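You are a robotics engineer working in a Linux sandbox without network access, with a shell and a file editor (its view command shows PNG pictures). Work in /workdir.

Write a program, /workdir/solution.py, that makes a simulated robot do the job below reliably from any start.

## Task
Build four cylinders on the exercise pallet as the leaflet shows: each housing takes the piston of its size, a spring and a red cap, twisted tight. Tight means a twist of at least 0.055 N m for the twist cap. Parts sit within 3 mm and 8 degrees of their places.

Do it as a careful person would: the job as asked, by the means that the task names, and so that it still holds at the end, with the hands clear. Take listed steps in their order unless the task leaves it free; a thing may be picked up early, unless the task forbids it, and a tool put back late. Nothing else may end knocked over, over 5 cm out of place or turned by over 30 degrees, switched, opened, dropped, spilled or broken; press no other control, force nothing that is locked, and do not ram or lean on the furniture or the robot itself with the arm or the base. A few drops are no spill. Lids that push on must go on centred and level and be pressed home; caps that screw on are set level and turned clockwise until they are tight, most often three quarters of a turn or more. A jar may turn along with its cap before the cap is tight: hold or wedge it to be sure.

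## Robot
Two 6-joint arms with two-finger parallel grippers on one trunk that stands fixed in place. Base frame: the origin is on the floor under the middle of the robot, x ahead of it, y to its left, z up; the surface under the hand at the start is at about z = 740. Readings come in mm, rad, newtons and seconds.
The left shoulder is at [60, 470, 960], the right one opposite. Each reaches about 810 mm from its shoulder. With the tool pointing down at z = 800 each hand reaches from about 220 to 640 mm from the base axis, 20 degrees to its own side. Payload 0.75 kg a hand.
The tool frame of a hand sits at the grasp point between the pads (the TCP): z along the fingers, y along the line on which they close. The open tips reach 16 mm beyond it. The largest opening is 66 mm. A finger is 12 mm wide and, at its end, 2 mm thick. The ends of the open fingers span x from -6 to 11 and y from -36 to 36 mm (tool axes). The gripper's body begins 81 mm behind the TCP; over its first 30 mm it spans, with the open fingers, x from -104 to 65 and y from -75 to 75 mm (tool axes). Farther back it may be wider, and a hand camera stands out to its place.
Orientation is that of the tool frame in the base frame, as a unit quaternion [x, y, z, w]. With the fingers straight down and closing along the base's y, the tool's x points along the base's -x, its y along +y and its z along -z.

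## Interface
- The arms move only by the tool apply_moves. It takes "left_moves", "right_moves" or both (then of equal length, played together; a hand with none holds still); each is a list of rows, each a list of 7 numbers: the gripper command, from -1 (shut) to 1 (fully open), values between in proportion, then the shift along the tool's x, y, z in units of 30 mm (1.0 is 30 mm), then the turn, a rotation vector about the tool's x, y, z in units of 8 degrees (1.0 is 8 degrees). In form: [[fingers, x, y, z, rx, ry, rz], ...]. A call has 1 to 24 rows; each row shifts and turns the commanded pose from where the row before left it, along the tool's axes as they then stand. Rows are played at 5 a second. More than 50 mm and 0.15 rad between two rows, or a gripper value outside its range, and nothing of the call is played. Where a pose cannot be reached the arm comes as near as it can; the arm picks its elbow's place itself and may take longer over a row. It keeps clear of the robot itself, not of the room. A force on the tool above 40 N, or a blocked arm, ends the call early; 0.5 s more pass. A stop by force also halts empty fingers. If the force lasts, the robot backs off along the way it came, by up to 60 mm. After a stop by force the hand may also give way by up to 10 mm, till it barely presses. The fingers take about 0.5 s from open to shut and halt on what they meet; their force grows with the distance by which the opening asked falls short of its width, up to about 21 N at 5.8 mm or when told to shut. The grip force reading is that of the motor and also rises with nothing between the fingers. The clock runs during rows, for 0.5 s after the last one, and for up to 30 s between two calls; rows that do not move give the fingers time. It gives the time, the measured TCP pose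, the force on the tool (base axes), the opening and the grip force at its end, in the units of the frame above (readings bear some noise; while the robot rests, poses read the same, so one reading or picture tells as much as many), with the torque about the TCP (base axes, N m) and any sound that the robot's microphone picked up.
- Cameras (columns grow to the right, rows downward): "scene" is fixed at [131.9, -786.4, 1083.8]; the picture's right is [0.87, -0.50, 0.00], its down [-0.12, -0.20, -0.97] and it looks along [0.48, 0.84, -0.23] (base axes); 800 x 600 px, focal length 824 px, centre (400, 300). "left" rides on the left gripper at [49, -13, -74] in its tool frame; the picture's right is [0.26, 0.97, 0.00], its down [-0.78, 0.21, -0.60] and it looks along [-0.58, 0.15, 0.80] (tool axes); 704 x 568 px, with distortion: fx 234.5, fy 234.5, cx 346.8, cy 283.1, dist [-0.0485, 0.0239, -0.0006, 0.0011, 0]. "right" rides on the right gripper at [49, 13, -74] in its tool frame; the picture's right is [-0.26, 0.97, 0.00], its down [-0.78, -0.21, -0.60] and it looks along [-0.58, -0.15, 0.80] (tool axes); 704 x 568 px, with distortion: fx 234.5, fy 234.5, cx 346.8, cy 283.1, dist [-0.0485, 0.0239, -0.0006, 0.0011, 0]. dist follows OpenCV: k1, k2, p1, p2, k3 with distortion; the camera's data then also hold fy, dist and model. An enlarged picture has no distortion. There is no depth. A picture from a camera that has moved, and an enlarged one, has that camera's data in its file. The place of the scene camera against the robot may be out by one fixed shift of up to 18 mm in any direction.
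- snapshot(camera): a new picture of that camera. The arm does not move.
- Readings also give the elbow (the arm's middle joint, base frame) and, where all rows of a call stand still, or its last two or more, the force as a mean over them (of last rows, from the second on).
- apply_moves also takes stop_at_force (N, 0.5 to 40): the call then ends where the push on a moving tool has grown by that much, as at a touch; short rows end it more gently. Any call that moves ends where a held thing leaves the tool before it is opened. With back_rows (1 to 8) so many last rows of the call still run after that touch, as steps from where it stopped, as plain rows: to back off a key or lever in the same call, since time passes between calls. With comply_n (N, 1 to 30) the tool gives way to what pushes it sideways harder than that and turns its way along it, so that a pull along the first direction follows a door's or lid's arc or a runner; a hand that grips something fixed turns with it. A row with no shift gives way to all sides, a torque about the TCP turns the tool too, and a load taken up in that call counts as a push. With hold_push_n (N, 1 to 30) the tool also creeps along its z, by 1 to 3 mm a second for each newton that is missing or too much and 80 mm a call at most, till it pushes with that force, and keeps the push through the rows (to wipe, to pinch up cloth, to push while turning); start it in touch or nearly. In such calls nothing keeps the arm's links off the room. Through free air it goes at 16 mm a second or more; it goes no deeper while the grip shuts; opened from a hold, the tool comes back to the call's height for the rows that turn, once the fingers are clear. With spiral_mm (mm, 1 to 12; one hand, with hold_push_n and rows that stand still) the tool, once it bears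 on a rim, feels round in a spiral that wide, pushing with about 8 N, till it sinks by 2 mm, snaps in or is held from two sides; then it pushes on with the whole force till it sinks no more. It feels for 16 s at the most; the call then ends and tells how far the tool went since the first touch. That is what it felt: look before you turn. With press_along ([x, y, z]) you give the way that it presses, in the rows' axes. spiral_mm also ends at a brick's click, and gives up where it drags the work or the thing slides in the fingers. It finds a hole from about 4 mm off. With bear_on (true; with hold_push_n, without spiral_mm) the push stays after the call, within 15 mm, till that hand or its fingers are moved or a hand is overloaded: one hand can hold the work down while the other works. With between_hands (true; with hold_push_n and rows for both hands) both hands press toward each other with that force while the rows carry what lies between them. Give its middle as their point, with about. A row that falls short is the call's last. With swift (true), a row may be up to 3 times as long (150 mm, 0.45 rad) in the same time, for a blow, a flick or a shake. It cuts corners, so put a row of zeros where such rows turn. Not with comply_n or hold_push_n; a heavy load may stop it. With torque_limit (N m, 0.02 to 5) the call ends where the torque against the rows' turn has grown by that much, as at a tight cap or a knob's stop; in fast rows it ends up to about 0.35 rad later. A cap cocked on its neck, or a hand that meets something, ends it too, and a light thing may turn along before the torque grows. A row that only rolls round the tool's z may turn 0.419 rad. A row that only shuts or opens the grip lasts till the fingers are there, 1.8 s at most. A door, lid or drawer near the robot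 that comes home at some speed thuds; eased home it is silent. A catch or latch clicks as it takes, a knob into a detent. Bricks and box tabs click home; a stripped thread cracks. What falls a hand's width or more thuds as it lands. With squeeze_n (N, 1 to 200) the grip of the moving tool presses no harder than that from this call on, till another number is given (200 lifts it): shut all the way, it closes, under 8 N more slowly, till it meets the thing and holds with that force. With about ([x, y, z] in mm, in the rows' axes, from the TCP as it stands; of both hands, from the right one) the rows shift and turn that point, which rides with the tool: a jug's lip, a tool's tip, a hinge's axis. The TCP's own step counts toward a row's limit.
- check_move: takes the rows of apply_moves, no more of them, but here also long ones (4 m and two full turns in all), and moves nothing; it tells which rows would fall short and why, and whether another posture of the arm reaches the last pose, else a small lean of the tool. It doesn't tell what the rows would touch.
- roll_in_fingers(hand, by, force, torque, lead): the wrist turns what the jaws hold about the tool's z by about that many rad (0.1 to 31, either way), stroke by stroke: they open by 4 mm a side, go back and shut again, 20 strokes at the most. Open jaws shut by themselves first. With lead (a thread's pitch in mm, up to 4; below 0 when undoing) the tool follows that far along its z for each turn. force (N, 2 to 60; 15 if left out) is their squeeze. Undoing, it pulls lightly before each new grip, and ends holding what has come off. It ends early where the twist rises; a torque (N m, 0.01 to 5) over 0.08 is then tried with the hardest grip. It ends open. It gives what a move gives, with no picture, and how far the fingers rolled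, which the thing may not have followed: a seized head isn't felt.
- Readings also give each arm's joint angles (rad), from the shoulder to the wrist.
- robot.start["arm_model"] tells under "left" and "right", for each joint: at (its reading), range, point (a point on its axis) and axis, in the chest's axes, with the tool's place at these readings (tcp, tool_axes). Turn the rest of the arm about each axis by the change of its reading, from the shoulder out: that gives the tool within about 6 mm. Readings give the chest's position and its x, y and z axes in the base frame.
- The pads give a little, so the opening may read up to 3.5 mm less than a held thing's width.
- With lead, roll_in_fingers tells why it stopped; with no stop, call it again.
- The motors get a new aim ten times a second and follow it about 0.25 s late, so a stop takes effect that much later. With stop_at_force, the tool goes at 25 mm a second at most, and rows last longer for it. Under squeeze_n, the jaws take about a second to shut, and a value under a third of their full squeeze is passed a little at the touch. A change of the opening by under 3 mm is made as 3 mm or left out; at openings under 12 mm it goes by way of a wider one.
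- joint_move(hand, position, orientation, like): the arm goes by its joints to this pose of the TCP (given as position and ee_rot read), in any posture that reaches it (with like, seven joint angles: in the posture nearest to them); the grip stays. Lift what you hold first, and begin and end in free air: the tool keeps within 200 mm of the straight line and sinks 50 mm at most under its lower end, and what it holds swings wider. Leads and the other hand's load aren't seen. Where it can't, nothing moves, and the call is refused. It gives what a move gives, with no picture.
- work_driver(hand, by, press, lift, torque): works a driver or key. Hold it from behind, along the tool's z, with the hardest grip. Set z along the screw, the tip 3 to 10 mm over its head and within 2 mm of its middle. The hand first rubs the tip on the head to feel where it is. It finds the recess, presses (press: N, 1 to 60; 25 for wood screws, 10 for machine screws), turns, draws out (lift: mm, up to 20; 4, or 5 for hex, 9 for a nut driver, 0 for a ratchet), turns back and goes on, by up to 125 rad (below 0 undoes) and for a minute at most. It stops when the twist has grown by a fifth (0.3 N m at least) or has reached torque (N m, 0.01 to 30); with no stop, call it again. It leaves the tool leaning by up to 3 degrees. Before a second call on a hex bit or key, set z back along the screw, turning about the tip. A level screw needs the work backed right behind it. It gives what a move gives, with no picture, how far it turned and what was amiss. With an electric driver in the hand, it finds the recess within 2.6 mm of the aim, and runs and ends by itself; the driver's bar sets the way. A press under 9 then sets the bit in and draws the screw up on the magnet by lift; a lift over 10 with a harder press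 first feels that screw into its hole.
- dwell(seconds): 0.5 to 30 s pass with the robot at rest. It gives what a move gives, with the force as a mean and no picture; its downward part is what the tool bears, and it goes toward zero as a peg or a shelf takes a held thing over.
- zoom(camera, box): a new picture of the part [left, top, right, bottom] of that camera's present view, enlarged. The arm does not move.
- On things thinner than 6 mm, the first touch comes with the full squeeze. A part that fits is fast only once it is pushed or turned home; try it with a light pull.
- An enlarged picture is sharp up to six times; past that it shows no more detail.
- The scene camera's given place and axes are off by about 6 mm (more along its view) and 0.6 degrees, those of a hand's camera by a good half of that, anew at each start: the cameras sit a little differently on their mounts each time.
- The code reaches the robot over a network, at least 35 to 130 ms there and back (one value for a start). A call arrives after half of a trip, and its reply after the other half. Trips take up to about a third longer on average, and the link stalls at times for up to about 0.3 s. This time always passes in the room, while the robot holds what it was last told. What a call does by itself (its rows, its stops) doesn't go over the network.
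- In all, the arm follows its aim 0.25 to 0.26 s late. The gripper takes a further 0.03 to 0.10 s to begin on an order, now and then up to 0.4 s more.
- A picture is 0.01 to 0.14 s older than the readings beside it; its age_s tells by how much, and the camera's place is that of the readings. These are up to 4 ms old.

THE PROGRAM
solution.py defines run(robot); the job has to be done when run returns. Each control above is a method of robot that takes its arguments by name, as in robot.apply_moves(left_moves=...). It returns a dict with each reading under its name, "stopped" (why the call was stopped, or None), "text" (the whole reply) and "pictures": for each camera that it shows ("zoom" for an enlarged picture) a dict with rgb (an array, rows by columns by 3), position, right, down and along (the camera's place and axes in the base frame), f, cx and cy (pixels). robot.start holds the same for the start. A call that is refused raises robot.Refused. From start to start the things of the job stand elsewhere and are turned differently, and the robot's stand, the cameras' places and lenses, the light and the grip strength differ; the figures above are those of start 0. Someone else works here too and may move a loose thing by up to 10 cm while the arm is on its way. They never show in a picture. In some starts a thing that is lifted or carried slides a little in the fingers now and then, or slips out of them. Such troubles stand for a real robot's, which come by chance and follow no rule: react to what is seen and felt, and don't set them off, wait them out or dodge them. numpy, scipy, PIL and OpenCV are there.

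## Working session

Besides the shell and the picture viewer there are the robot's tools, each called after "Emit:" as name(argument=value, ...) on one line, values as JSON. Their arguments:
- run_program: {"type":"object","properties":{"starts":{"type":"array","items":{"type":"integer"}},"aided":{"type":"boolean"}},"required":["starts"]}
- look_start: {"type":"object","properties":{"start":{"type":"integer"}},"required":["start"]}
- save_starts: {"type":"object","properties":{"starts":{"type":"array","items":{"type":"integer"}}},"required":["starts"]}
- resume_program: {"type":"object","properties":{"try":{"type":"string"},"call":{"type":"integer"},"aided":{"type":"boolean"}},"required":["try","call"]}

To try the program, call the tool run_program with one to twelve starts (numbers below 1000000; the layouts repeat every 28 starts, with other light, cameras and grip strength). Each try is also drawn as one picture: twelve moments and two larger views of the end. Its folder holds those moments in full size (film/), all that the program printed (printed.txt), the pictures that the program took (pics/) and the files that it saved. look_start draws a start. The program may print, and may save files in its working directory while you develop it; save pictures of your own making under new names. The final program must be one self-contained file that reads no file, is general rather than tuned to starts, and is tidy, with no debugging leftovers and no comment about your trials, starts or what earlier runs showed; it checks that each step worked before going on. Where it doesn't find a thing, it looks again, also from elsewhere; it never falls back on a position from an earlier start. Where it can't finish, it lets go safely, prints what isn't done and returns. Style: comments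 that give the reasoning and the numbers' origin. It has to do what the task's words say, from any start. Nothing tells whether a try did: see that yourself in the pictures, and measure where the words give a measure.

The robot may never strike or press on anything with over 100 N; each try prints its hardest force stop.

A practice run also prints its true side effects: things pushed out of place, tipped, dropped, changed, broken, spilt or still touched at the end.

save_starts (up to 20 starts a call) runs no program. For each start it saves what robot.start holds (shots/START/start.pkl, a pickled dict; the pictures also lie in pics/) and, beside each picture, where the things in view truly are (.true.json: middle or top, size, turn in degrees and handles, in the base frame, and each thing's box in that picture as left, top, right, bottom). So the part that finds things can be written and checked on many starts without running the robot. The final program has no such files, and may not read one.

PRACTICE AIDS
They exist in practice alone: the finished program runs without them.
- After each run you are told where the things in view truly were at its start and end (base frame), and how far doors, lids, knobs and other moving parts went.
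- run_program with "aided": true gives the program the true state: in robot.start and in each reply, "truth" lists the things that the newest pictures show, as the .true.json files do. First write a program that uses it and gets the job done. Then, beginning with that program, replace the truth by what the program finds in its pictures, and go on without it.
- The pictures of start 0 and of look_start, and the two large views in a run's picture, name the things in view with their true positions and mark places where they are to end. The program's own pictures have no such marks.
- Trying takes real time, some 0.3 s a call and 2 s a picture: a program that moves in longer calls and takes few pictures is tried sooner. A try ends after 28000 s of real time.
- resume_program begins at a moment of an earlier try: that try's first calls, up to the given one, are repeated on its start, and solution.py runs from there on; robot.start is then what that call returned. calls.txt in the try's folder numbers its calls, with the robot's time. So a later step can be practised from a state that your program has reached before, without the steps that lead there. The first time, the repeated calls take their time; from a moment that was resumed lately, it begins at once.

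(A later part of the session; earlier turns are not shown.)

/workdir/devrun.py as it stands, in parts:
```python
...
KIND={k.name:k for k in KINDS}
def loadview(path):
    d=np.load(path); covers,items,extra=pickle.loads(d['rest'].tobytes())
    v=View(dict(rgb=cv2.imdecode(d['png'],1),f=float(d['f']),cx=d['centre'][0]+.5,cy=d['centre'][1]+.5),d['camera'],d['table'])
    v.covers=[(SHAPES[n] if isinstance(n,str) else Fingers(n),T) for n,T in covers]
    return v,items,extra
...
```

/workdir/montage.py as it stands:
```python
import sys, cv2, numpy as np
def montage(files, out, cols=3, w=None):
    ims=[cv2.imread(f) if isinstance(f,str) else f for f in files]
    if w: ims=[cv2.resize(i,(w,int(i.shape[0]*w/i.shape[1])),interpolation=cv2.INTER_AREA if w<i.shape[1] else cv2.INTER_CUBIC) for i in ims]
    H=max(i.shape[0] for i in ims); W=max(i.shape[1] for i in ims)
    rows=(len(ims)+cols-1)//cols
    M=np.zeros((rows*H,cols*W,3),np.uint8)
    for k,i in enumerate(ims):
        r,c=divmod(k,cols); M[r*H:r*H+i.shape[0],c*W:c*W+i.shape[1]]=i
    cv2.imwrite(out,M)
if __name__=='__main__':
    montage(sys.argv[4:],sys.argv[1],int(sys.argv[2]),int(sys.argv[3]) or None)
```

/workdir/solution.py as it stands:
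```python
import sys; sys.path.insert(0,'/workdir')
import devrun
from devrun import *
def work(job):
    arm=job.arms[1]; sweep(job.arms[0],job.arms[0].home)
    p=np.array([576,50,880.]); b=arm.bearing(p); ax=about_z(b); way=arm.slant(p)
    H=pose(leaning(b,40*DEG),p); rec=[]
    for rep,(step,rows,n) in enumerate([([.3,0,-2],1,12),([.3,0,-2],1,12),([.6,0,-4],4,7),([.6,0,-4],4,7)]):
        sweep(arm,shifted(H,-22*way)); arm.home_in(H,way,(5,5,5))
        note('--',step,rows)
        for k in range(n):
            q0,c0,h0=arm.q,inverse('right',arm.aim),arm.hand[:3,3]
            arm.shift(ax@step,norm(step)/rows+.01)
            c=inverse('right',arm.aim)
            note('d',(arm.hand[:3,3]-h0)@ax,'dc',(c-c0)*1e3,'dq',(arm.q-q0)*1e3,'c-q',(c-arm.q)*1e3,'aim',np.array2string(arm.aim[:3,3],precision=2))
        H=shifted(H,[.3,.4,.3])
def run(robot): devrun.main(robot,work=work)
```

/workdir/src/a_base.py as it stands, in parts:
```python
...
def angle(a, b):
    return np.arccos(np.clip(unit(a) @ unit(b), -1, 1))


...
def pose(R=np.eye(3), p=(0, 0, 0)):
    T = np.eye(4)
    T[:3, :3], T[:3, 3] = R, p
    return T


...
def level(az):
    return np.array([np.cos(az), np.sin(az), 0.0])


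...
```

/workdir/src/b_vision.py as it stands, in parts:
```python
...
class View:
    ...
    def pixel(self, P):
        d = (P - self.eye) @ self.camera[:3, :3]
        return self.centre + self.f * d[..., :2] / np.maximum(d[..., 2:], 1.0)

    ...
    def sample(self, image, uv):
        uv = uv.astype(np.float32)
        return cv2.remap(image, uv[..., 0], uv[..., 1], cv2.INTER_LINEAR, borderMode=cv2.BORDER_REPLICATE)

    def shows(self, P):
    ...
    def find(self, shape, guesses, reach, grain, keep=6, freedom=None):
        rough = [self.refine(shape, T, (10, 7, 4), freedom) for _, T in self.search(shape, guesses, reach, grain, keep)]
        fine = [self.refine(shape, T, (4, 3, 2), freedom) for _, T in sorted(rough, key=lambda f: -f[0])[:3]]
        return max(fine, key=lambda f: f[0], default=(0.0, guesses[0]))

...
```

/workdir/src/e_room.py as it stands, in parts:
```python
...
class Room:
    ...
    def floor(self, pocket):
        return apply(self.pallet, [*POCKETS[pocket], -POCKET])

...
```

```bash
cd /workdir; cat src/e_room.py src/f_finding.py src/h_planning.py
```

```text
from d_arm import *  # DEV
# ---------------------------------------------------------------- keeping clear

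# The pallet in its holder, as three boxes: half length, half width and top.
HOLDER = ((105, 82, 753), (100, 75, 775), (84, 58, PLATE))


@cache
def hand_points(width):
    """Points on the hand's skin. Past the fingers, the sizes are those given
    for the gripper's body and seen in the scene camera's pictures, with 3 mm to spare."""
    P = []
    for side, d in itertools.product((1, -1), (0, 3, 6, 10, 15, 21, 28, 36, 46, 60)):
        C = np.array(finger_corners(side, width, d)[4:])
        P += [*C, *(C[:2] + C[2:]) / 2]
    for xs, half, zs in (((33, 65), 31, (-73, -104)),  # the camera
                         ((-33, 28), 78, (-94, -127)),  # the rails
                         ((-109, -70), 28, (-119, -165)),  # the bracket across from the camera
                         ((-35, 35), 35, (-170, -250))):  # the wrist
        P += itertools.product(xs, np.linspace(-half, half, 7), zs)
    return np.array(P, float)


class Room:
    """What the hands must keep clear of."""

    def __init__(self):
        self.pallet = None
        self.loose = []
        self.built = {pocket: [] for pocket in POCKETS}

    @property
    def parts(self):
        return sum(self.built.values(), self.loose)

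    def floor(self, pocket):
        return apply(self.pallet, [*POCKETS[pocket], -POCKET])

    def fixtures(self, P):
        """The distance of each point from the holder and the leaflet."""
        Q = apply(inv(self.pallet), P)
        gaps = [outside((abs(Q[:, :2]) - [length, width]).max(1), P[:, 2] - top) for length, width, top in HOLDER]
        # The leaflet stands 190 mm or more behind the pallet's middle and leans back by 30 degrees.
        front = (190 - Q[:, 0]) * np.cos(30 * DEG) + (P[:, 2] - TABLE) * np.sin(30 * DEG)
        return np.min(gaps + [outside(abs(Q[:, 1]) - 200, front)], 0)

    def clearance(self, P, spare=()):
        """The least distance of these points from all but the spared parts."""
        gaps = [P[:, 2].min() - TABLE, self.fixtures(P).min()]
        gaps += [part.distance(P) for part in self.parts
                 if part not in spare and norm(P - part.middle, axis=1).min() < 50]
        return min(gaps)

    def covers(self, spare=()):
        """The parts that may hide others in a picture."""
        return [(part.kind.shape, part.pose) for part in self.parts if part not in spare]
from e_room import *  # DEV
# ---------------------------------------------------------------- finding parts


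def disc(r):
    a = np.arange(-int(r), int(r) + 1)
    return (np.hypot(*np.meshgrid(a, a)) <= r).astype(np.uint8)


def mean_in(mask, r):
    return cv2.filter2D(mask.astype(np.float32), -1, disc(r) / disc(r).sum())


class Ground:
    """A picture laid flat at the height of its middle, a cell to the mm."""

    def __init__(self, view, middle, half):
        steps = np.arange(-half, half + 1.0)
        self.points = middle + np.stack(np.meshgrid(steps, steps, [0], indexing="ij"), -1)[:, :, 0]
        self.seen = view.shows(self.points.reshape(-1, 3)).reshape(len(steps), -1)
        blur = 0.3 * view.f / view.depth(middle)
        self.rgb = view.sample(cv2.GaussianBlur(view.rgb, (0, 0), blur), view.pixel(self.points))
        self.seen &= self.rgb.any(-1)  # the corners that undistorting leaves empty
        self.colour = colours(self.rgb, view.table)

    def shows(self, p, r):
        """Whether all within r of p is in the picture."""
        near = norm(self.points - p, axis=-1) < r
        return near.sum() > 3 * r * r and self.seen[near].all()

    def spots(self, kind):
        """Patches of the kind's colour and size as (score, point), the clearest first."""
        colour = self.colour
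        if kind is SPRING:  # the ground shows through it: it is only darker than what is round it
            light = colour["light"].astype(np.float32)
            mask = cv2.morphologyEx(light, cv2.MORPH_CLOSE, disc(11)) - light > 0.22
            mask &= mean_in(colour["blue"] | colour["green"] | colour["brass"] | colour["red"], 3) < 0.1
        else:
            mask = colour[kind.shape.colour]
        mask, r = mask & self.seen, kind.spot
        near, far = 1.3 * r + 6, 1.3 * r + 12
        around = (mean_in(mask, far) * far ** 2 - mean_in(mask, near) * near ** 2) / (far ** 2 - near ** 2)
        score = cv2.GaussianBlur(mean_in(mask, r) - around, (0, 0), 2)
        peaks = (score == cv2.dilate(score, disc(r + 5))) & (score > 0.3) & (mean_in(self.seen, r + 4) > 0.97)
        return sorted(zip(score[peaks], self.points[peaks]), key=lambda spot: -spot[0])

    def gaps(self):
        """For each cell, how far it is from the board or anything else on the table."""
        taken = (mean_in(self.seen & ~self.colour["table"], 1.5) > 0.6).astype(np.uint8)
        return cv2.distanceTransform(1 - taken, cv2.DIST_L2, 3).clip(0, 30) - cv2.distanceTransform(taken, cv2.DIST_L2, 3).clip(0, 30)


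def sight(view, kind, T, reach, tilts, depth):
    """Fit a part within reach mm of pose T, and depth mm nearer or farther."""
    guesses = tipped(T, kind.middle, tilts)
    if kind is SPRING:
        guesses = [G @ pose(about_z(k * np.pi / 3)) for G in guesses for k in range(6)]
    return view.find(kind.shape, view.at_depths(guesses, kind.middle, (-depth, 0, depth)), reach, kind.grain)


def tinted(view, kind, T):
    """The share of the part's body, at pose T, that has its colour in the picture."""
    if kind is SPRING:
        return 1.0
    P = apply(T, np.concatenate([ring(0.8 * r, z, step=r / 3)[:, :3] for r, z0, z1 in kind.hull for z in np.arange(z0 + 1, z1, 3)]))
    return colours(view.sample(view.rgb, view.pixel(P)[None]), view.table, 0.7)[kind.shape.colour].mean()
from g_calibration import *  # DEV
# ---------------------------------------------------------------- planning
# The fingers always close across a part's axis. What counts then is the pitch,
# the angle between the hand and that axis: it is the hand's lean once the part
# is upright, and the far pockets are within reach only with a good lean.

STAGES = ((-175, 0), (-175, 70), (-175, -70), (-230, 0))  # bare table that both arms reach, from the pallet


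@dataclass
class Grasp:
    cost: float
    arm: Arm
    hand: np.ndarray
    way: np.ndarray  # the way in, per mm of height
    opening: float


def gripping(kind, turn, pitch, past):
    """The hand's pose in the part's frame."""
    R = leaning(turn, pitch)
    return pose(R, UP * kind.grip + R[:, 2] * past)


def carrying(X, foot, az, tilt, toward):
    """The pose of a hand that leans toward az and puts the foot of a part
    held as X there, the part's top tipped toward another azimuth."""
    R = swing(X[:3, 2], UP)
    R = rot(tilt * level(toward + np.pi / 2)) @ about_z(az + np.pi / 2 - np.arctan2(R[1, 1], R[0, 1])) @ R
    return pose(R, foot - R @ X[:3, 3])


def strain(arm, H):
    """A cost for a pose: the forearm's roll is the softest joint, and near a
    straight wrist or elbow small steps take large turns."""
    q = arm.joints(H)
    return 1.2 * abs(q[3]) + 10 * max(0, 0.45 - q[4]) + 6 * max(0, 0.7 - q[2])


def reaches_along(arm, H, way):
    return all(arm.reaches(shifted(H, -way * back)) for back in (-3, 40))


def way_in(room, arm, kind, X, pocket):
    """The best (cost, azimuth of the hand) for setting in a part held as X; None if there is none."""
    floor, options = room.floor(pocket), []
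    for turn in np.arange(-70, 71, 10) * DEG:
        az = arm.bearing(floor) + turn
        H = carrying(X, floor + UP * (kind.mouth - kind.sink), az, kind.dip, arm.bearing(floor))
        lean = np.arccos(-H[2, 2]) / DEG  # past 50 degrees the camera is too low to see into the housing
        if lean < 50 and reaches_along(arm, H, arm.slant(floor)):
            options.append((2 * abs(turn) + strain(arm, H) + 0.4 * max(0, lean - 40), az, H))
    for cost, az, H in sorted(options, key=lambda option: option[0]):
        if room.clearance(apply(H, hand_points(kind.width + 14)), room.built[pocket]) > 3:
            return cost, az
    return None


def frames(part):
    """The part's frame with its y level; for a spring, with either end as its top."""
    axis = part.pose[:3, 2]
    for z in (axis, -axis) if part.kind is SPRING else (axis,):
        y = unit(np.cross(UP, z)) if abs(z[2]) < 0.9999 else np.array([0, 1.0, 0])
        yield pose(np.c_[np.cross(y, z), y, z], part.middle - z * part.kind.middle[2])


def approach(room, arm, part, H):
    """The best way in and opening for the hand's pose H, as a Grasp; None if it would hit something."""
    p, best = H[:3, 3], None
    ways = arm.slant(p), arm.slant(p, 0.3), H[:3, 2] / -H[2, 2], -UP
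    for (i, way), (j, spare) in itertools.product(enumerate(ways), enumerate((16, 11, 7))):
        cost = 0.4 * i + 0.6 * j
        if (best and cost >= best.cost) or not reaches_along(arm, H, way):
            continue
        P = apply(H, hand_points(part.kind.width + spare))
        P = np.concatenate([P - way * back for back in (0, 4, 8, 13, 19, 27, 38)])
        hard, soft = room.clearance(P, [part]), part.headroom(P)
        own = part.distance(P)
        # The edge of the board or a hose only nudges a finger aside.
        cost += 2.5 * max(0, 4 - hard) + 1.5 * max(0, 3 - soft) + 1.5 * max(0, 3.5 - own)
        if hard > 1 and soft > -4 and own > 1 and (not best or cost < best.cost):
            best = Grasp(cost, arm, H, way, part.kind.width + spare)
    return best


def plan(room, arms, part, pocket):
    """The best grasp on a part that is meant for this pocket; None if there is none."""
    kind, options, pitches = part.kind, [], range(10, 111, 5)
    for arm in arms:
        # Straight in if it can be, and with some degrees to spare; else by way of
        # the table, where a part can be stood up, or at the least turned round.
        direct = {pitch: way_in(room, arm, kind, inv(gripping(kind, 0, pitch * DEG, kind.past)), pocket)
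                  for pitch in pitches if pitch < 60}
        onward = {pitch: direct[pitch][0] + 1.5 * sum(not direct.get(pitch + d) for d in (-5, 5)) if direct.get(pitch)
                  else 12 + 0.2 * max(0, pitch - 55) if pitch <= 70 else 22 for pitch in pitches}
        for F, turn, pitch in itertools.product(frames(part), range(0, 360, 15), pitches):
            H = F @ gripping(kind, turn * DEG, pitch * DEG, kind.past)
            lean = np.arccos(-H[2, 2])
            if abs(F[2, 2]) < 0.5:  # on a lying part, a leaning fingertip reaches low enough with its corner
                H = F @ gripping(kind, turn * DEG, pitch * DEG, kind.past * (1 - np.sin(lean)))
            if lean < 53 * DEG and abs(H[2, 1]) < 0.35 and arm.reaches(H):
                again = sum(apart(H, failed)[1] < 25 * DEG for failed in part.failed)
                cost = onward[pitch] + strain(arm, H) + 8 * abs(H[2, 1]) + 2 * abs(lean - 22 * DEG) + 5 * again
                options.append((cost, arm, H))
    best = None
    for cost, arm, H in sorted(options, key=lambda option: option[0]):
        if best and cost >= best.cost:
            break
        grasp = approach(room, arm, part, H)
        if grasp and (not best or grasp.cost + cost < best.cost):
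            best = grasp
            best.cost += cost
    return best


def way_down(room, arms, arm, pocket):
    """The hand's pose that sets the held part down on the table for a better
    grasp: on its foot, or so nearly that it rights itself, or else lying."""
    kind, X = arm.held.kind, arm.held.pose
    stages = [apply(room.pallet, [x, y, TABLE - PLATE]) for x, y in STAGES]
    stage = max(stages, key=lambda p: min([110] + [norm(part.middle - p) for part in room.loose]))
    for tilt in (0, 6, 12, 18, kind.tilts[-1][0]):
        options = []
        for az in np.arange(0, 360, 20) * DEG:
            H = carrying(X, stage, az, tilt * DEG, az)
            H = shifted(H, UP * (TABLE - Part(kind, H @ X).lowest))
            if reaches_along(arm, H, -UP) and room.clearance(apply(H, hand_points(kind.width + 14))) > 1.5:
                cost = strain(arm, H)
                if tilt > 45:
                    grasp = plan(room, arms, Part(kind, H @ X), pocket)
                    cost += grasp.cost if grasp else 99
                options.append((cost, H))
        if options:
            return min(options, key=lambda option: option[0])[1]
    return None
```

```bash
cd /workdir; cat src/g_calibration.py devrun.py go.sh lg.sh dv.py; ls runs | tail -12
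```

```text
from f_finding import *  # DEV
# ---------------------------------------------------------------- calibration
# The readings are degrees away from the truth. The errors behave like fixed
# offsets of the joints, so a few looks at the pallet find them for this start.


class Unfinished(Exception):
    """The job cannot go on."""


def viewpoint(arm, p):
    """A pose from which the camera looks down on p from 240 mm, clear of the fingers."""
    for lean in range(10, 50, 5):
        R = leaning(arm.bearing(p), lean * DEG)
        H = pose(R, p - R @ (arm.mount()[:3, 3] + 240 * about_y(-7 * DEG)[:, 2]))
        if arm.reaches(H):
            return H
    return None


def sweep(arm, H):
    arm.follow(arm.arc(arm.joints(H)))


def see_own_fingers(arm):
    """Find where the camera sits against the fingertips."""
    offsets = []
    for opening in (20, 40, 30, 50):
        arm.fingers(opening)
        view = arm.look(arm.hand[:3, 3], 52)
        view.covers = []
        guesses = view.at_depths([arm.hand], np.zeros(3), np.arange(-12, 13, 2))
        score, T = view.find(Fingers(arm.width), guesses, 15, 0.4)
        note("fingers", arm.side, score, (inv(arm.hand) @ T)[:3, 3])  # DEV
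        if score > 0.5:
            offsets.append((inv(arm.hand) @ T)[:3, 3])
        if len(offsets) == 2:
            arm.given_mount = shifted(arm.given_mount, -np.mean(offsets, 0))
            return arm.fingers(66)
    raise Unfinished(f"the {arm.side} camera does not show its fingers")


def see_table(arm):
    """Take the colour of the bare table under the hand."""
    ground = Ground(arm.look(), np.array([*arm.hand[:2, 3], TABLE]), 60)
    arm.table = np.median(ground.rgb[ground.seen], 0)


def seek_pallet(view, places):
    """Fit the pallet near one of these places, allowing for an arm that is not yet calibrated."""
    def fit(p, reach):
        guesses = [G for turn in range(-9, 10, 3) for G in tipped(pose(about_z(turn * DEG), p), np.zeros(3), ((0, 1), (4, 4)))]
        score, T = view.find(PALLET, view.at_depths(guesses, np.zeros(3), (-14, -7, 0, 7, 14)), reach, 1.5, keep=8)
        # Two pockets alone would also fit one row further on, so most of the plate must show.
        return score * min(1, view.shows(apply(T, PALLET.top[:, :3])).mean() / 0.8), T

    score, T = max((fit(p, 45) for p in places), key=lambda f: f[0])
    # Away from where a search began the perspective is another, so it begins anew where it ended.
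    again = fit(view.eye + (T[:3, 3] - view.eye) * (PLATE - view.eye[2]) / (T[2, 3] - view.eye[2]), 15)
    return max((score, T), again, key=lambda f: f[0])


def find_pallet(arm):
    """Look down on the table in front of the trunk, from the middle outward.
    Gives the picture that shows the pallet, and its pose."""
    for x, y in itertools.product((520, 420, 620), (40, 150, -70)):
        H = viewpoint(arm, np.array([x, y, TABLE + 25]))
        if H is not None:
            sweep(arm, H)
            view = arm.look([x, y, PLATE], 150)
            score, T = seek_pallet(view, [np.array([x, y + dy, PLATE]) for dy in (0, 50, -50)])
            note("pallet", score, T[:3, 3], rotvec(T[:3, :3]) / DEG)  # DEV
            if score > 0.55:
                return view, T
    raise Unfinished(f"the {arm.side} camera did not find the pallet")


def adjust(arms, sightings, pallet):
    """Choose both arms' errors and the pallet's place so that all sightings
    (arm, joints, pallet in the camera's frame) agree. Gives the pallet's pose."""
    spread = np.r_[[3 * DEG] * 3, [6 * DEG] * 3, [DEG] * 3, [3.0] * 3]  # of the errors, weighed against 1 mm

    def pallet_at(x):
        return pose(about_z(x[26]), [x[24], x[25], PLATE])

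    def misses(x):
        out = [x[:12] / spread, x[12:24] / spread]
        for arm, q, seen in sightings:
            errors = x[12 * arms.index(arm):][:12]
            H = arm.hand_at(q, errors)
            off = pallet_at(x) @ inv(H @ arm.mount(errors) @ seen)
            out += [apply(off, H[:3, 3]) - H[:3, 3], 2.5 * rotvec(off[:3, :3]) / DEG]
        return np.concatenate(out)

    start = np.r_[arms[0].errors, arms[1].errors, pallet[:2, 3], np.arctan2(pallet[1, 0], pallet[0, 0])]
    fit = least_squares(misses, start, loss="soft_l1", x_scale="jac")
    arms[0].errors, arms[1].errors = fit.x[:12], fit.x[12:24]
    adjust.rms = np.sqrt(np.mean(fit.fun[24:] ** 2))  # DEV
    return pallet_at(fit.x)


def calibrate(arms):
    """Gives the pallet's pose. The first arm ends at home, the second over the pallet."""
    for arm in arms:
        sweep(arm, arm.home)
        see_table(arm)
        see_own_fingers(arm)
    sightings = []
    for arm in arms:
        view, T = find_pallet(arm)
        sightings.append((arm, arm.q, inv(view.camera) @ T))
        pallet, count = adjust(arms, sightings, T), 0
        # Turn, lean and roll in degrees, and height: each works other joints.
        for turn, lean, roll, height in ((0, 25, 35, 70), (0, 25, -35, 70), (-30, 42, 0, 60), (30, 42, 0, 60),
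                                         (0, 30, 0, 60), (15, 35, 15, 80), (-15, 35, -15, 80)):
            R = leaning(arm.bearing(pallet[:3, 3]) + turn * DEG, lean * DEG, roll * DEG)
            H = pose(R, pallet[:3, 3] - R @ [15, 0, height / np.cos(lean * DEG)])
            if count < 4 and arm.reaches(H):
                sweep(arm, H)
                view = arm.look(pallet[:3, 3], 100)
                score, T = view.find(PALLET, [pallet], 15, 1.0)
                if score < 0.65:
                    score, T = seek_pallet(view, [pallet[:3, 3]])
                note("pallet", arm.side, score, T[:3, 3], rotvec(T[:3, :3]) / DEG)  # DEV
                if score > 0.55:
                    sightings.append((arm, arm.q, inv(view.camera) @ T))
                    pallet, count = adjust(arms, sightings, pallet), count + 1
        if count < 3:
            raise Unfinished(f"the {arm.side} camera did not make out the pallet")
        if arm is arms[0]:
            sweep(arm, arm.home)
    note("calibrated", adjust.rms, pallet[:3, 3], np.arctan2(pallet[1, 0], pallet[0, 0]) / DEG, [a.errors[:9] / DEG for a in arms])  # DEV
    return pallet
# dev harness
import sys; sys.path.insert(0,'/workdir/src')
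import pickle,os,glob,json,time,traceback
import a_base
from i_job import *
import c_parts
TIMES=[]
SHAPES={**{k.name:k.shape for k in KINDS},**{k.name+' bulk':k.bulk for k in KINDS},'pallet':PALLET}
a_base.NAMES.update({id(S):n for n,S in SHAPES.items()})
KIND={k.name:k for k in KINDS}
def loadview(path):
    d=np.load(path); covers,items,extra=pickle.loads(d['rest'].tobytes())
    v=View(dict(rgb=cv2.imdecode(d['png'],1),f=float(d['f']),cx=d['centre'][0]+.5,cy=d['centre'][1]+.5),d['camera'],d['table'])
    v.covers=[(SHAPES[n] if isinstance(n,str) else Fingers(n),T) for n,T in covers]
    return v,items,extra
class Counted:
    def __init__(s,robot,n=0): s.__dict__.update(r=robot,n=n,start=robot.start,Refused=robot.Refused)
    def __getattr__(s,name):
        if name.startswith('__'): raise AttributeError(name)
        def f(**k):
            if s.n>LIMIT[0]: raise Stop()
            s.n+=1; t=time.time(); r=getattr(s.r,name)(**k); rows=len(k.get('left_moves',k.get('right_moves',[])))
            TIMES.append((name,rows,time.time()-t,len(r.get('pictures',{}))))
            if r.get('stopped'): note('STOPPED',r['stopped'])
            if r.get('sound'): note('SOUND',r['sound'])
            return r
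        return f
    def __getstate__(s): return {'n':s.n}
    def __setstate__(s,d): s.__dict__.update(d)
class Stop(BaseException): pass
class Pk(pickle.Pickler):
    def persistent_id(s,o): return o.name if isinstance(o,Kind) else None
class Un(pickle.Unpickler):
    def find_class(s,m,n): return super().find_class('i_job' if n=='Part' else m,n)
    def persistent_load(s,n): return [k for k in KINDS if k.name==n][0]
STOP=[None]; LIMIT=[10**6]; BUDGET=[75]; T0=time.time()
def checkpoint(job,name):
    rb=job.arms[0].robot
    for a in job.arms: a.reply={k:v for k,v in a.reply.items() if k!='pictures'}
    with open(f"ck_{name.replace(' ','_')}.pkl",'wb') as f: Pk(f).dump(job)
    note('=====',name,'t',int(job.arm.reply['time_s']),'real',int(time.time()-T0))
    LIMIT[0]=rb.n+BUDGET[0]
    if STOP[0] and name.startswith(STOP[0]): raise Stop()
Job.checkpoint=checkpoint
def load(path):
    return Un(open(path if path.startswith('/') else '/workdir/runs/'+path,'rb')).load()
def start_no(): return int(os.getcwd().split('start')[-1].split('_')[0])
def main(robot,resume=None,stop=None,work=None):
    STOP[0]=stop
    if resume:
        job=load(resume); rb=job.arms[0].robot; rb.__dict__.update(r=robot,start=robot.start,Refused=robot.Refused)
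    else:
        rb=Counted(robot); job=Job(rb)
    a_base.ROBOT[0]=rb
    try:
        (work or Job.work)(job); print('DONE')
    except Stop: print('stop')
    except Exception:
        e=traceback.format_exc(); note(e); print(e[-200:])
    for n in {t[0] for t in TIMES}: note(n,len([t for t in TIMES if t[0]==n]),'rows',sum(t[1] for t in TIMES if t[0]==n),'time',sum(t[2] for t in TIMES if t[0]==n))
    note('cpu',time.process_time())
    print('calls',rb.n,'real',int(time.time()-T0))
#!/bin/bash
# go.sh [resume-run ck] stop
if [ $# -ge 3 ]; then R="resume='$1/ck_$2.pkl',"; grep "===== ${2//_/ }" runs/$1/log.txt; S=$3; else R=""; S=$1; fi
printf "import sys; sys.path.insert(0,'/workdir')\nimport devrun\ndef run(robot): devrun.main(robot,${R}stop='$S')\n" > /workdir/solution.py
cd /workdir; python3 -c "import devrun"
#!/bin/bash
d=$(ls -d /workdir/runs/${1}* | tail -1); grep -v "${2:-recognise\|travel}" $d/log.txt | cut -c1-${3:-140}
from devrun import *
from montage import montage
def overlay(v,S,T,size=560,mask=False,label=''):
    s,T2=v.refine(S,T,(2,)); P,uv,n,miss,w=v.last
    c=(uv.min(0)+uv.max(0))/2; h=max(np.ptp(uv,axis=0).max()*.62,50); k=size/(2*h)
    M=np.array([[k,0,size/2-k*c[0]],[0,k,size/2-k*c[1]]])
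    rgb=(255*(v.rgb/255.)**.7).astype(np.uint8)
    if mask and S.colour: rgb=np.where(v.beside(S.colour)[...,None]>0,rgb,rgb//2+np.array([0,50,60],np.uint8))
    im=cv2.warpAffine(rgb[:,:,::-1].copy(),M,(size,size),flags=cv2.INTER_CUBIC)
    for u,ww in zip(uv,w): cv2.circle(im,tuple(np.round(M@[*u,1]).astype(int)),2,(0,int(255*ww),int(255*(1-ww))),-1)
    cv2.putText(im,'%s %.2f n%d'%(label,s,len(w)),(5,18),0,.55,(255,255,255),2)
    return im
034_start6
034_start9
035_start17
035_start3
036_start3
037_start17
038_start17
039_start3
040_start17
041_start17
042_start17
043_start17
```

```bash
cd /workdir; ./lg.sh 042 "recognise\|travel\|watch\|home" 130 | tail -130; ls runs/043_start17 | head; cat exp.py | sed -n '/def twist2/,/^def [a-z]*[^2](/p' | head -80
```

```text
#328     housing 0.74 [-0.2  0.   0.7] n 372
#330     lower [ 0.2 -1.  28.8] push 0.00
#331     lower [ 0.4 -1.  26.6] push -0.20
#332     lower [ 0.6  0.2 25.2] push 0.37
#333     lower [ 0.9  0.2 24.3] push 1.50
#334     lower [ 1.8  0.3 23.4] push 0.88
#335     lower [ 2.5  0.4 23.2] push 2.68
#336   held 0.64 slid [-0.  0.  0.] swung 0.04 pitch 39.32 w 13.70 y 0.06
#336   down [ 2.5  0.4 23.1] sunk 0.85 tilt [-0.2  0.3]
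#339   held 0.70 slid [-0. -0. -0.] swung 0.03 pitch 39.34 w 13.70 y 0.05
#340     housing 0.75 [-0.1  0.1  0.9] n 365
#344     lower [-0.6 -0.6 29. ] push 0.00
#345     lower [-0.5  0.3 26.8] push -0.13
#346     lower [-0.1  0.4 26. ] push 1.07
#347     lower [ 1.3  0.4 25.9] push 2.91
#348   held 0.68 slid [ 0. -0.  0.] swung 0.09 pitch 39.43 w 13.70 y 0.05
#348   down [ 1.3  0.4 25.9] sunk -1.86 tilt [-0.   0.2]
#351   held 0.70 slid [-0.  0.  0.] swung 0.07 pitch 39.37 w 13.70 y 0.07
#352     housing 0.74 [ 0.  -0.1  0.5] n 360
#354     lower [-1.1 -0.2 28.9] push 0.00
#355     lower [-0.8 -0.7 27.4] push 0.45
#356     lower [ 0.4 -0.5 26.4] push 1.49
#357     lower [ 0.5 -0.3 26.5] push 1.89
#358     lower [ 2.6  0.2 26.4] push 2.05
#359   held 0.69 slid [ 0. -0. -0.] swung 0.02 pitch 39.38 w 13.70 y 0.04
#359   down [ 2.5  0.2 26.4] sunk -2.42 tilt [-0.3 -0.3]
#362   held 0.70 slid [-0.  0.  0.] swung 0.03 pitch 39.40 w 13.70 y 0.06
#363     housing 0.73 [0.4 0.2 0.9] n 376
#366     lower [ 0.  -0.5 30.2] push 0.00
#367     lower [ 0.3 -0.3 27.5] push -0.71
#368     lower [ 0.3 -0.4 25.5] push -0.63
#369     lower [ 0.6 -0.5 23.4] push -0.80
#370     lower [ 0.7  0.3 22. ] push -0.21
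#371     lower [ 1.1  0.4 19.4] push -0.76
#372   held 0.61 slid [ 0.4 -0.  -0.6] swung 0.25 pitch 39.58 w 13.70 y 0.01
#372   down [ 0.5  0.7 19.6] sunk 4.40 tilt [-0.1  0. ]
#375     housing 0.74 [0.3 0.4 0.8] n 385
#376  seated? black spring 0.36 [-0.2 -0.3  0.6] tilt 0.00 n 105
#376 ===== 2 far right t 472 real 285
#385  grasp right cost 4.13 lean 40.00 pitch 40.00 way [ 0.4  0.5 -1. ] open 30
#391   shut miss [ 0.8 -0.2  0.2] w 13.40
#394   held 0.69 slid [-0.1  0.  -0.1] swung 0.46 pitch 40.02 w 13.40 y 0.02
#395     housing 0.69 [ 0.3 -1.4  0. ] n 391
#397     lower [-0.9 -0.2 28.6] push 0.00
#398     lower [-0.5 -0.2 26.8] push 0.20
#399     lower [ 1.9  0.1 26.9] push 2.35
#400   held 0.63 slid [ 0.1  0.  -0.1] swung 0.08 pitch 39.99 w 13.40 y 0.06
#400   down [ 1.8  0.1 27. ] sunk -2.98 tilt [-0.4  0.2]
#403   held 0.70 slid [-0.1 -0.   0. ] swung 0.14 pitch 39.93 w 13.40 y 0.03
#404     housing 0.68 [ 0.4 -1.5  0.2] n 364
#409     lower [-0.2  0.  28.6] push 0.00
#410     lower [ 0.4  0.1 27.5] push 0.90
#411     lower [ 0.1  0.3 25.1] push 0.49
#412     lower [ 0.1  0.3 22.6] push -0.05
#413     lower [ 1.3  0.2 22.1] push 1.48
#414   held 0.57 slid [ 0.  0. -0.] swung 0.05 pitch 39.94 w 13.40 y 0.06
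#414   down [ 1.3  0.2 22.1] sunk 1.90 tilt [0.3 0.2]
#417   held 0.70 slid [-0.  -0.   0.1] swung 0.06 pitch 39.97 w 13.40 y 0.03
#418     housing 0.67 [ 0.4 -1.5  0.3] n 343
#421     lower [-0.5 -0.1 29. ] push 0.00
#422     lower [-0.9  0.1 27.1] push 0.06
#423     lower [-0.7  0.1 26.6] push 1.56
#424     lower [ 2.1  0.  26.8] push 2.11
#425   held 0.64 slid [ 0.  0. -0.] swung 0.02 pitch 39.96 w 13.40 y 0.04
#425   down [ 2.1  0.1 26.8] sunk -2.83 tilt [-0.2  0. ]
#428   held 0.71 slid [-0.  -0.   0.1] swung 0.03 pitch 39.98 w 13.40 y 0.02
#429     housing 0.69 [ 0.4 -1.1  0.2] n 362
#431     lower [-0.5 -0.2 29.7] push 0.00
#432     lower [ 0.5 -0.  27.6] push -0.10
#433     lower [ 0.2  0.2 25.7] push -0.01
#434     lower [ 0.8  0.2 26. ] push 2.32
#435     lower [ 0.3  0.4 22.4] push -1.02
#436     lower [ 0.7  1.  21.1] push -0.31
#437     lower [ 0.8  0.9 20.4] push 0.56
#438     lower [ 0.8  1.  20.3] push 1.46
#439     lower [ 1.9  1.1 18. ] push -0.52
#440   held 0.51 slid [-0.3  0.   0.4] swung 0.38 pitch 39.60 w 13.40 y 0.01
#440   down [ 2.3  1.1 17.9] sunk 6.13 tilt [-0.2  0. ]
#443     housing 0.68 [-0.1 -0.8  0.2] n 393
#444  seated? black spring 0.32 [-0.3  0.9  0.4] tilt 0.00 n 121
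#444 ===== 2 near left t 549 real 363
#449  grasp right cost 21.41 lean 25.59 pitch 65.00 way [ 0.5  0.4 -1. ] open 30
#455   shut miss [ 1.1  0.7 -0.1] w 13.60
#459   held 0.56 slid [ 0.1 -0.   1. ] swung 0.60 pitch 65.32 w 13.60 y -0.09
#464   set down 0.48 tilt 10.48
#469  grasp left cost 0.36 lean 20.00 pitch 20.00 way [ 0.5 -0.4 -1. ] open 30
#476   shut miss [0.4 0.  1. ] w 13.60
#480   held 0.54 slid [0.1 0.2 0.2] swung 0.29 pitch 19.82 w 13.60 y 0.12
#481     housing 0.67 [ 1.4 -1.4  0.3] n 263
#483     lower [-1.1  0.  29.4] push 0.00
#484     lower [-0.3  0.1 27.9] push 0.47
#485     lower [ 0.2  0.3 25.5] push 0.07
#486     lower [ 0.7  0.8 24. ] push 0.57
#487     lower [ 0.6  1.  20.9] push -0.51
#488     lower [ 1.2  1.4 20.2] push 0.14
#489     lower [ 1.1  1.4 18.7] push -0.34
#490   held 0.37 slid [ 1.9 -0.5 -2.1] swung 2.44 pitch 22.24 w 13.60 y -0.29
#490   down [-1.4  1.  20.1] sunk 3.94 tilt [2.6 0.1]
#493     housing 0.73 [ 1.3 -1.3  0.4] n 400
#494  seated? black spring 0.29 [1.4 0.2 1.6] tilt 0.00 n 227
#494 ===== 2 near right t 629 real 457
#512  grasp right cost 21.13 lean 19.53 pitch 110.00 way [ 0.5  0.4 -1. ] open 30
#520   shut miss [ 1.4 -0.5 -0.2] w 13.40
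#524   held 0.60 slid [ 0.4  0.2 -0.4] swung 1.32 pitch 72.06 w 13.60 y 0.12
#530   set down 0.27 tilt 17.81
#535  grasp right cost 0.17 lean 25.00 pitch 25.00 way [ 0.1  0.6 -1. ] open 30
#541   shut miss [-0.9 -0.7 -1.4] w 13.70
#544   held 0.66 slid [-0.2  0.1 -0.2] swung 0.19 pitch 25.64 w 13.70 y 0.11
#545     housing 0.65 [ 1.3 -0.7  0.5] n 335
#548     lower [-0.8  0.4 28.3] push 0.00
#549     lower [-0.2  0.2 26.4] push 0.10
#550     lower [ 1.1  0.2 26.5] push 2.22
#551   held 0.51 slid [ 0.  -0.  -0.1] swung 0.18 pitch 25.50 w 13.70 y 0.08
#551   down [ 1.1  0.2 26.6] sunk -2.56 tilt [-0.4  0.2]
#554   held 0.63 slid [-0.  0.  0.] swung 0.17 pitch 25.63 w 13.70 y 0.11
#555     housing 0.65 [ 1.4 -0.5  0.5] n 318
#560     lower [ 0.3  0.  28.4] push 0.00
#561     lower [ 0.4  0.1 28.4] push 2.00
#562     lower [ 0.6  0.1 26.4] push 0.30
#563     lower [ 0.6  0.2 24.6] push 0.49
#564     lower [ 0.7 -0.1 23.8] push 1.69
#565     lower [ 2.1  0.1 22.1] push 0.29
#566     lower [ 2.3  0.3 20.7] push 0.90
#567     lower [ 2.2  0.2 18.1] push -0.52
#568   held 0.40 slid [ 1.3  0.2 -1.8] swung 1.79 pitch 27.40 w 13.70 y 0.34
#568   down [ 0.3  0.3 19.1] sunk 4.87 tilt [2.2 0.3]
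#570 snapshot 14 rows 0 time 15.17
#570 apply_moves 269 rows 1533 time 433.76
#570 zoom 115 rows 0 time 109.57
#570 cpu 47.31
calls.txt
film
film.png
log.txt
pics
printed.txt
solution.py
def twist2(arm,c,a,F,step=4*DEG,H=None,**k):
    n=int(abs(a)/step)+1; H=arm.hand if H is None else H; P=[turned(H,about_z(a*i/n),c) for i in range(n+1)]
    aims=[pressed_aim(arm,P[i+1],c,F,np.clip((arm.joints(P[i+1])-arm.joints(P[i]))/.002,-1,1)) for i in range(n)]
    return arm.play(aims+aims[-1:]*2,**k)
def tr(arm,near,tag=''):
```

```bash
cd /workdir; cat > t44.py <<'E'
from dv import *
fs=sorted(glob.glob('runs/04[02]_start17/x*_seated.npz'))
for f in fs:
    v,items,seat=loadview(f); n=items[0][0]
    if 'housing' in n: continue
    k=KIND[n]; floor=seat[:3,3]-UP*k.seat
    hs=[ (S,T) for S,T in v.covers if getattr(S,'colour',None) in('green','yellow','silver') and norm(T[:3,3]-floor)<6][0]
    pk=BRASS if hs[0].colour=='silver' else BLUE
    v.covers=[c for c in v.covers if not(getattr(c[0],'colour',None) in('blue','brass') and norm(c[1][:2,3]-floor[:2])<6)]
    s,T=v.find(pk.shape,[pose(p=floor+UP*pk.seat)],2,.3,freedom=2)
    d=v.eye-T[:3,3]; az=np.arctan2(d[1],d[0])
    zs=np.arange(23.4,10,-.25)
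    P=np.array([[T[:3,3]+4.27*level(az+a)+UP*z for a in(-.5,-.25,0,.25,.5)] for z in zs])
    seen=v.shows(P.reshape(-1,3)).reshape(P.shape[:2]).all(1)
    rgb=v.sample(v.rgb,v.pixel(P)).astype(float).mean(1); L=np.log((rgb+6)/(v.table+6))
    c=(L[:,2]-L[:,0])*(1 if pk is BLUE else -1)
    print(f[5:8],n,pk.name,'%.2f'%s,(T[:3,3]-floor).round(1),'view %.0f'%(angle(d-UP*24,UP)/DEG),seen.sum(),' '.join('%d'%(x*10) for x in c[seen]))
E
python3 t44.py
```

```text
042 brass piston brass piston 0.57 [-1.   0.7  1.9] view 27 37 9 9 9 9 9 9 9 9 9 9 9 9 9 9 9 9 9 9 9 9 9 9 9 9 9 9 9 9 9 9 9 9 9 9 8 8 8
042 blue piston blue piston 0.55 [0.1 0.4 2.9] view 38 52 9 9 9 9 9 8 9 8 9 8 9 8 8 8 8 8 7 7 7 6 6 6 5 5 5 4 4 4 4 4 3 3 3 3 2 2 2 2 1 0 0 0 0 0 -1 -1 -1 -2 -3 -8 -12 -12
042 blue piston blue piston 0.58 [-0.2 -0.1  3. ] view 26 54 18 18 17 17 16 17 17 17 17 17 17 17 17 17 16 16 16 15 15 15 15 15 14 14 14 14 13 13 14 13 12 12 12 11 12 12 12 11 12 11 10 10 10 10 10 10 10 10 10 10 10 10 9 9
042 blue piston blue piston 0.59 [0.3 0.3 3.1] view 27 54 16 16 16 16 15 14 15 16 17 17 17 17 17 18 18 18 18 16 16 16 15 16 17 17 15 16 15 15 15 16 15 14 14 13 13 13 12 13 13 13 12 12 11 11 11 10 10 11 11 12 11 11 10 11
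042 black spring brass piston 0.54 [-0.2  0.3  2.7] view 50 25 9 9 9 9 9 9 9 9 9 10 10 10 9 9 8 5 2 0 0 0 2 4 6 6 2
042 black spring blue piston 0.49 [-0.2  0.3  3. ] view 52 36 10 10 9 9 10 10 9 10 10 11 11 11 11 10 7 2 0 0 0 0 1 3 5 4 0 0 0 4 7 8 9 9 8 7 0 -8
042 black spring blue piston 0.51 [-0.1 -0.1  3.4] view 34 54 15 15 15 14 14 15 16 16 16 17 17 17 16 15 15 15 15 14 11 6 3 1 0 0 0 0 1 2 5 6 7 5 3 1 1 0 0 1 2 3 6 7 8 8 8 8 7 6 3 3 3 3 3 4
```

```bash
cd /workdir; grep -n "^def " exp.py | head -40; sed -n '/def pressed_aim/,$p' exp.py | cut -c1-220 | head -90; grep -l "tr(arm\|twist2" runs/*/solution.py | tail -3; ls runs | head -50 | tr '\n' ' '
```

```text
15:def checkpoint(name,rb,state):
17:def restore(robot,path):
19:def start_no(): return int(os.getcwd().split('start')[-1].split('_')[0])
20:def truth0(s):
25:def az_to(arm,p): d=np.asarray(p)[:2]-SHOULDER[arm.side][:2]; return np.arctan2(d[1],d[0])
27:def show(v,items,name):
32:def cal_fingers(arm):
39:def solve(arms,obs,pal):
52:def see_pallet(arm,pal,rough,covers=()):
59:def calibrate(arms,pal):
76:def see(arm,kind,T,reach=12,tilts=((0,1),),depths=(-6,0,6),covers=(),tag='',half=None,v=None):
84:def rep(arm,tag,H=None):
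87:def least_lean(arm,p,lo=10):
91:def slant(arm,p,ro=.6,la=.2):
93:def go(arm,H,how='glide',step=6,**k):
96:def to(arm,p,step=3): arm.shift(p-arm.hand[:3,3],step)
97:def pick(arm,kind,c,h,opening,lean,squeeze=200,deep=2):
111:def insert(arm,kind,X,P,az,find,enter,depth):
131:def hand_for(arm,X,p,az):
135:def home_in(arm,p,xy=1.0,z=1.0,tries=5,back=30):
144:def scene_zoom(rb,p,half,name):
150:def raw(arm,p,half,name):
152:def tr(arm,near,tag=''):
158:def twist(arm,c,a,step=4*DEG,**k):
164:def jac(side,q,p=None):
171:def pressed_aim(arm,H,c,F,way=0):
174:def press(arm,c,F0,F1):
176:def twist2(arm,c,a,F,step=4*DEG,H=None,**k):
180:def tr(arm,near,tag=''):
186:def trs(arm,near,*names):
def pressed_aim(arm,H,c,F,way=0):
    q=arm.joints(H); J=jac(arm.side,q+arm.errors[:6],c)
    return forward(arm.side,q+SAG2+way*BAND+J.T@np.r_[0,0,-F,0,0,0]/STIFF)
def press(arm,c,F0,F1):
    H=arm.hand; return arm.play([pressed_aim(arm,H,c,F0+(F1-F0)*t) for t in (.25,.5,.75,1,1,1)])
def twist2(arm,c,a,F,step=4*DEG,H=None,**k):
    n=int(abs(a)/step)+1; H=arm.hand if H is None else H; P=[turned(H,about_z(a*i/n),c) for i in range(n+1)]
    aims=[pressed_aim(arm,P[i+1],c,F,np.clip((arm.joints(P[i+1])-arm.joints(P[i]))/.002,-1,1)) for i in range(n)]
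    return arm.play(aims+aims[-1:]*2,**k)
def tr(arm,near,tag=''):
    r=arm.robot.snapshot(camera='scene'); T=r.get('truth'); things=T['things'] if isinstance(T,dict) else T
    D={t['name'].split()[-1]:t for t in things if norm(np.array(t['centre'][:2])-near[:2])<25}
    s=' '.join(f"{k} {t['centre'][:2]} yaw {t['yaw']} tilt {t['tilt']} z {t['foot_top_z']} |" for k,t in D.items() if k in('cap','housing'))
    if 'cap' in D and 'housing' in D: s+=' REL %d'%((D['cap']['yaw']-D['housing']['yaw'])%360)
    print('      TRUE',tag,s)
def trs(arm,near,*names):
    r=arm.robot.snapshot(camera='scene'); T=r.get('truth'); things=T['things'] if isinstance(T,dict) else T
    D={t['name'].split()[-1]:t for t in things if norm(np.array(t['centre'][:2])-near[:2])<25}
    return ' '.join(f"{k}{np.array(t['centre'][:2],int)} t{t['tilt']} z{np.array(t['foot_top_z'],int)}" for k,t in D.items() if k in names)+(' REL %d'%((D['cap']['yaw']-D['housing']['yaw'])%360) if 'cap' in D and 'housin
runs/029_start26/solution.py
runs/030_start26/solution.py
runs/031_start26/solution.py
003_start0 004_start4 005_start3 006_start4 007_start0 008_start4 009_start4 010_start15 010_start2 010_start6 010_start7 011_start15 011_start45 011_start7 012_start0 013_start0 014_start26 015_start26 016_start26 017_start26 018_start26 019_start26 020_start26 021_start26 022_start26 023_start26 024_start26 025_start26 026_start26 027_start26 028_start26 029_start26 030_start26 031_start26 032_start26 033_start26 034_start17 034_start20 034_start3 034_start5 034_start6 034_start9 035_start17 035_start3 036_start3 037_start17 038_start17 039_start3 040_start17 041_start17 
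```

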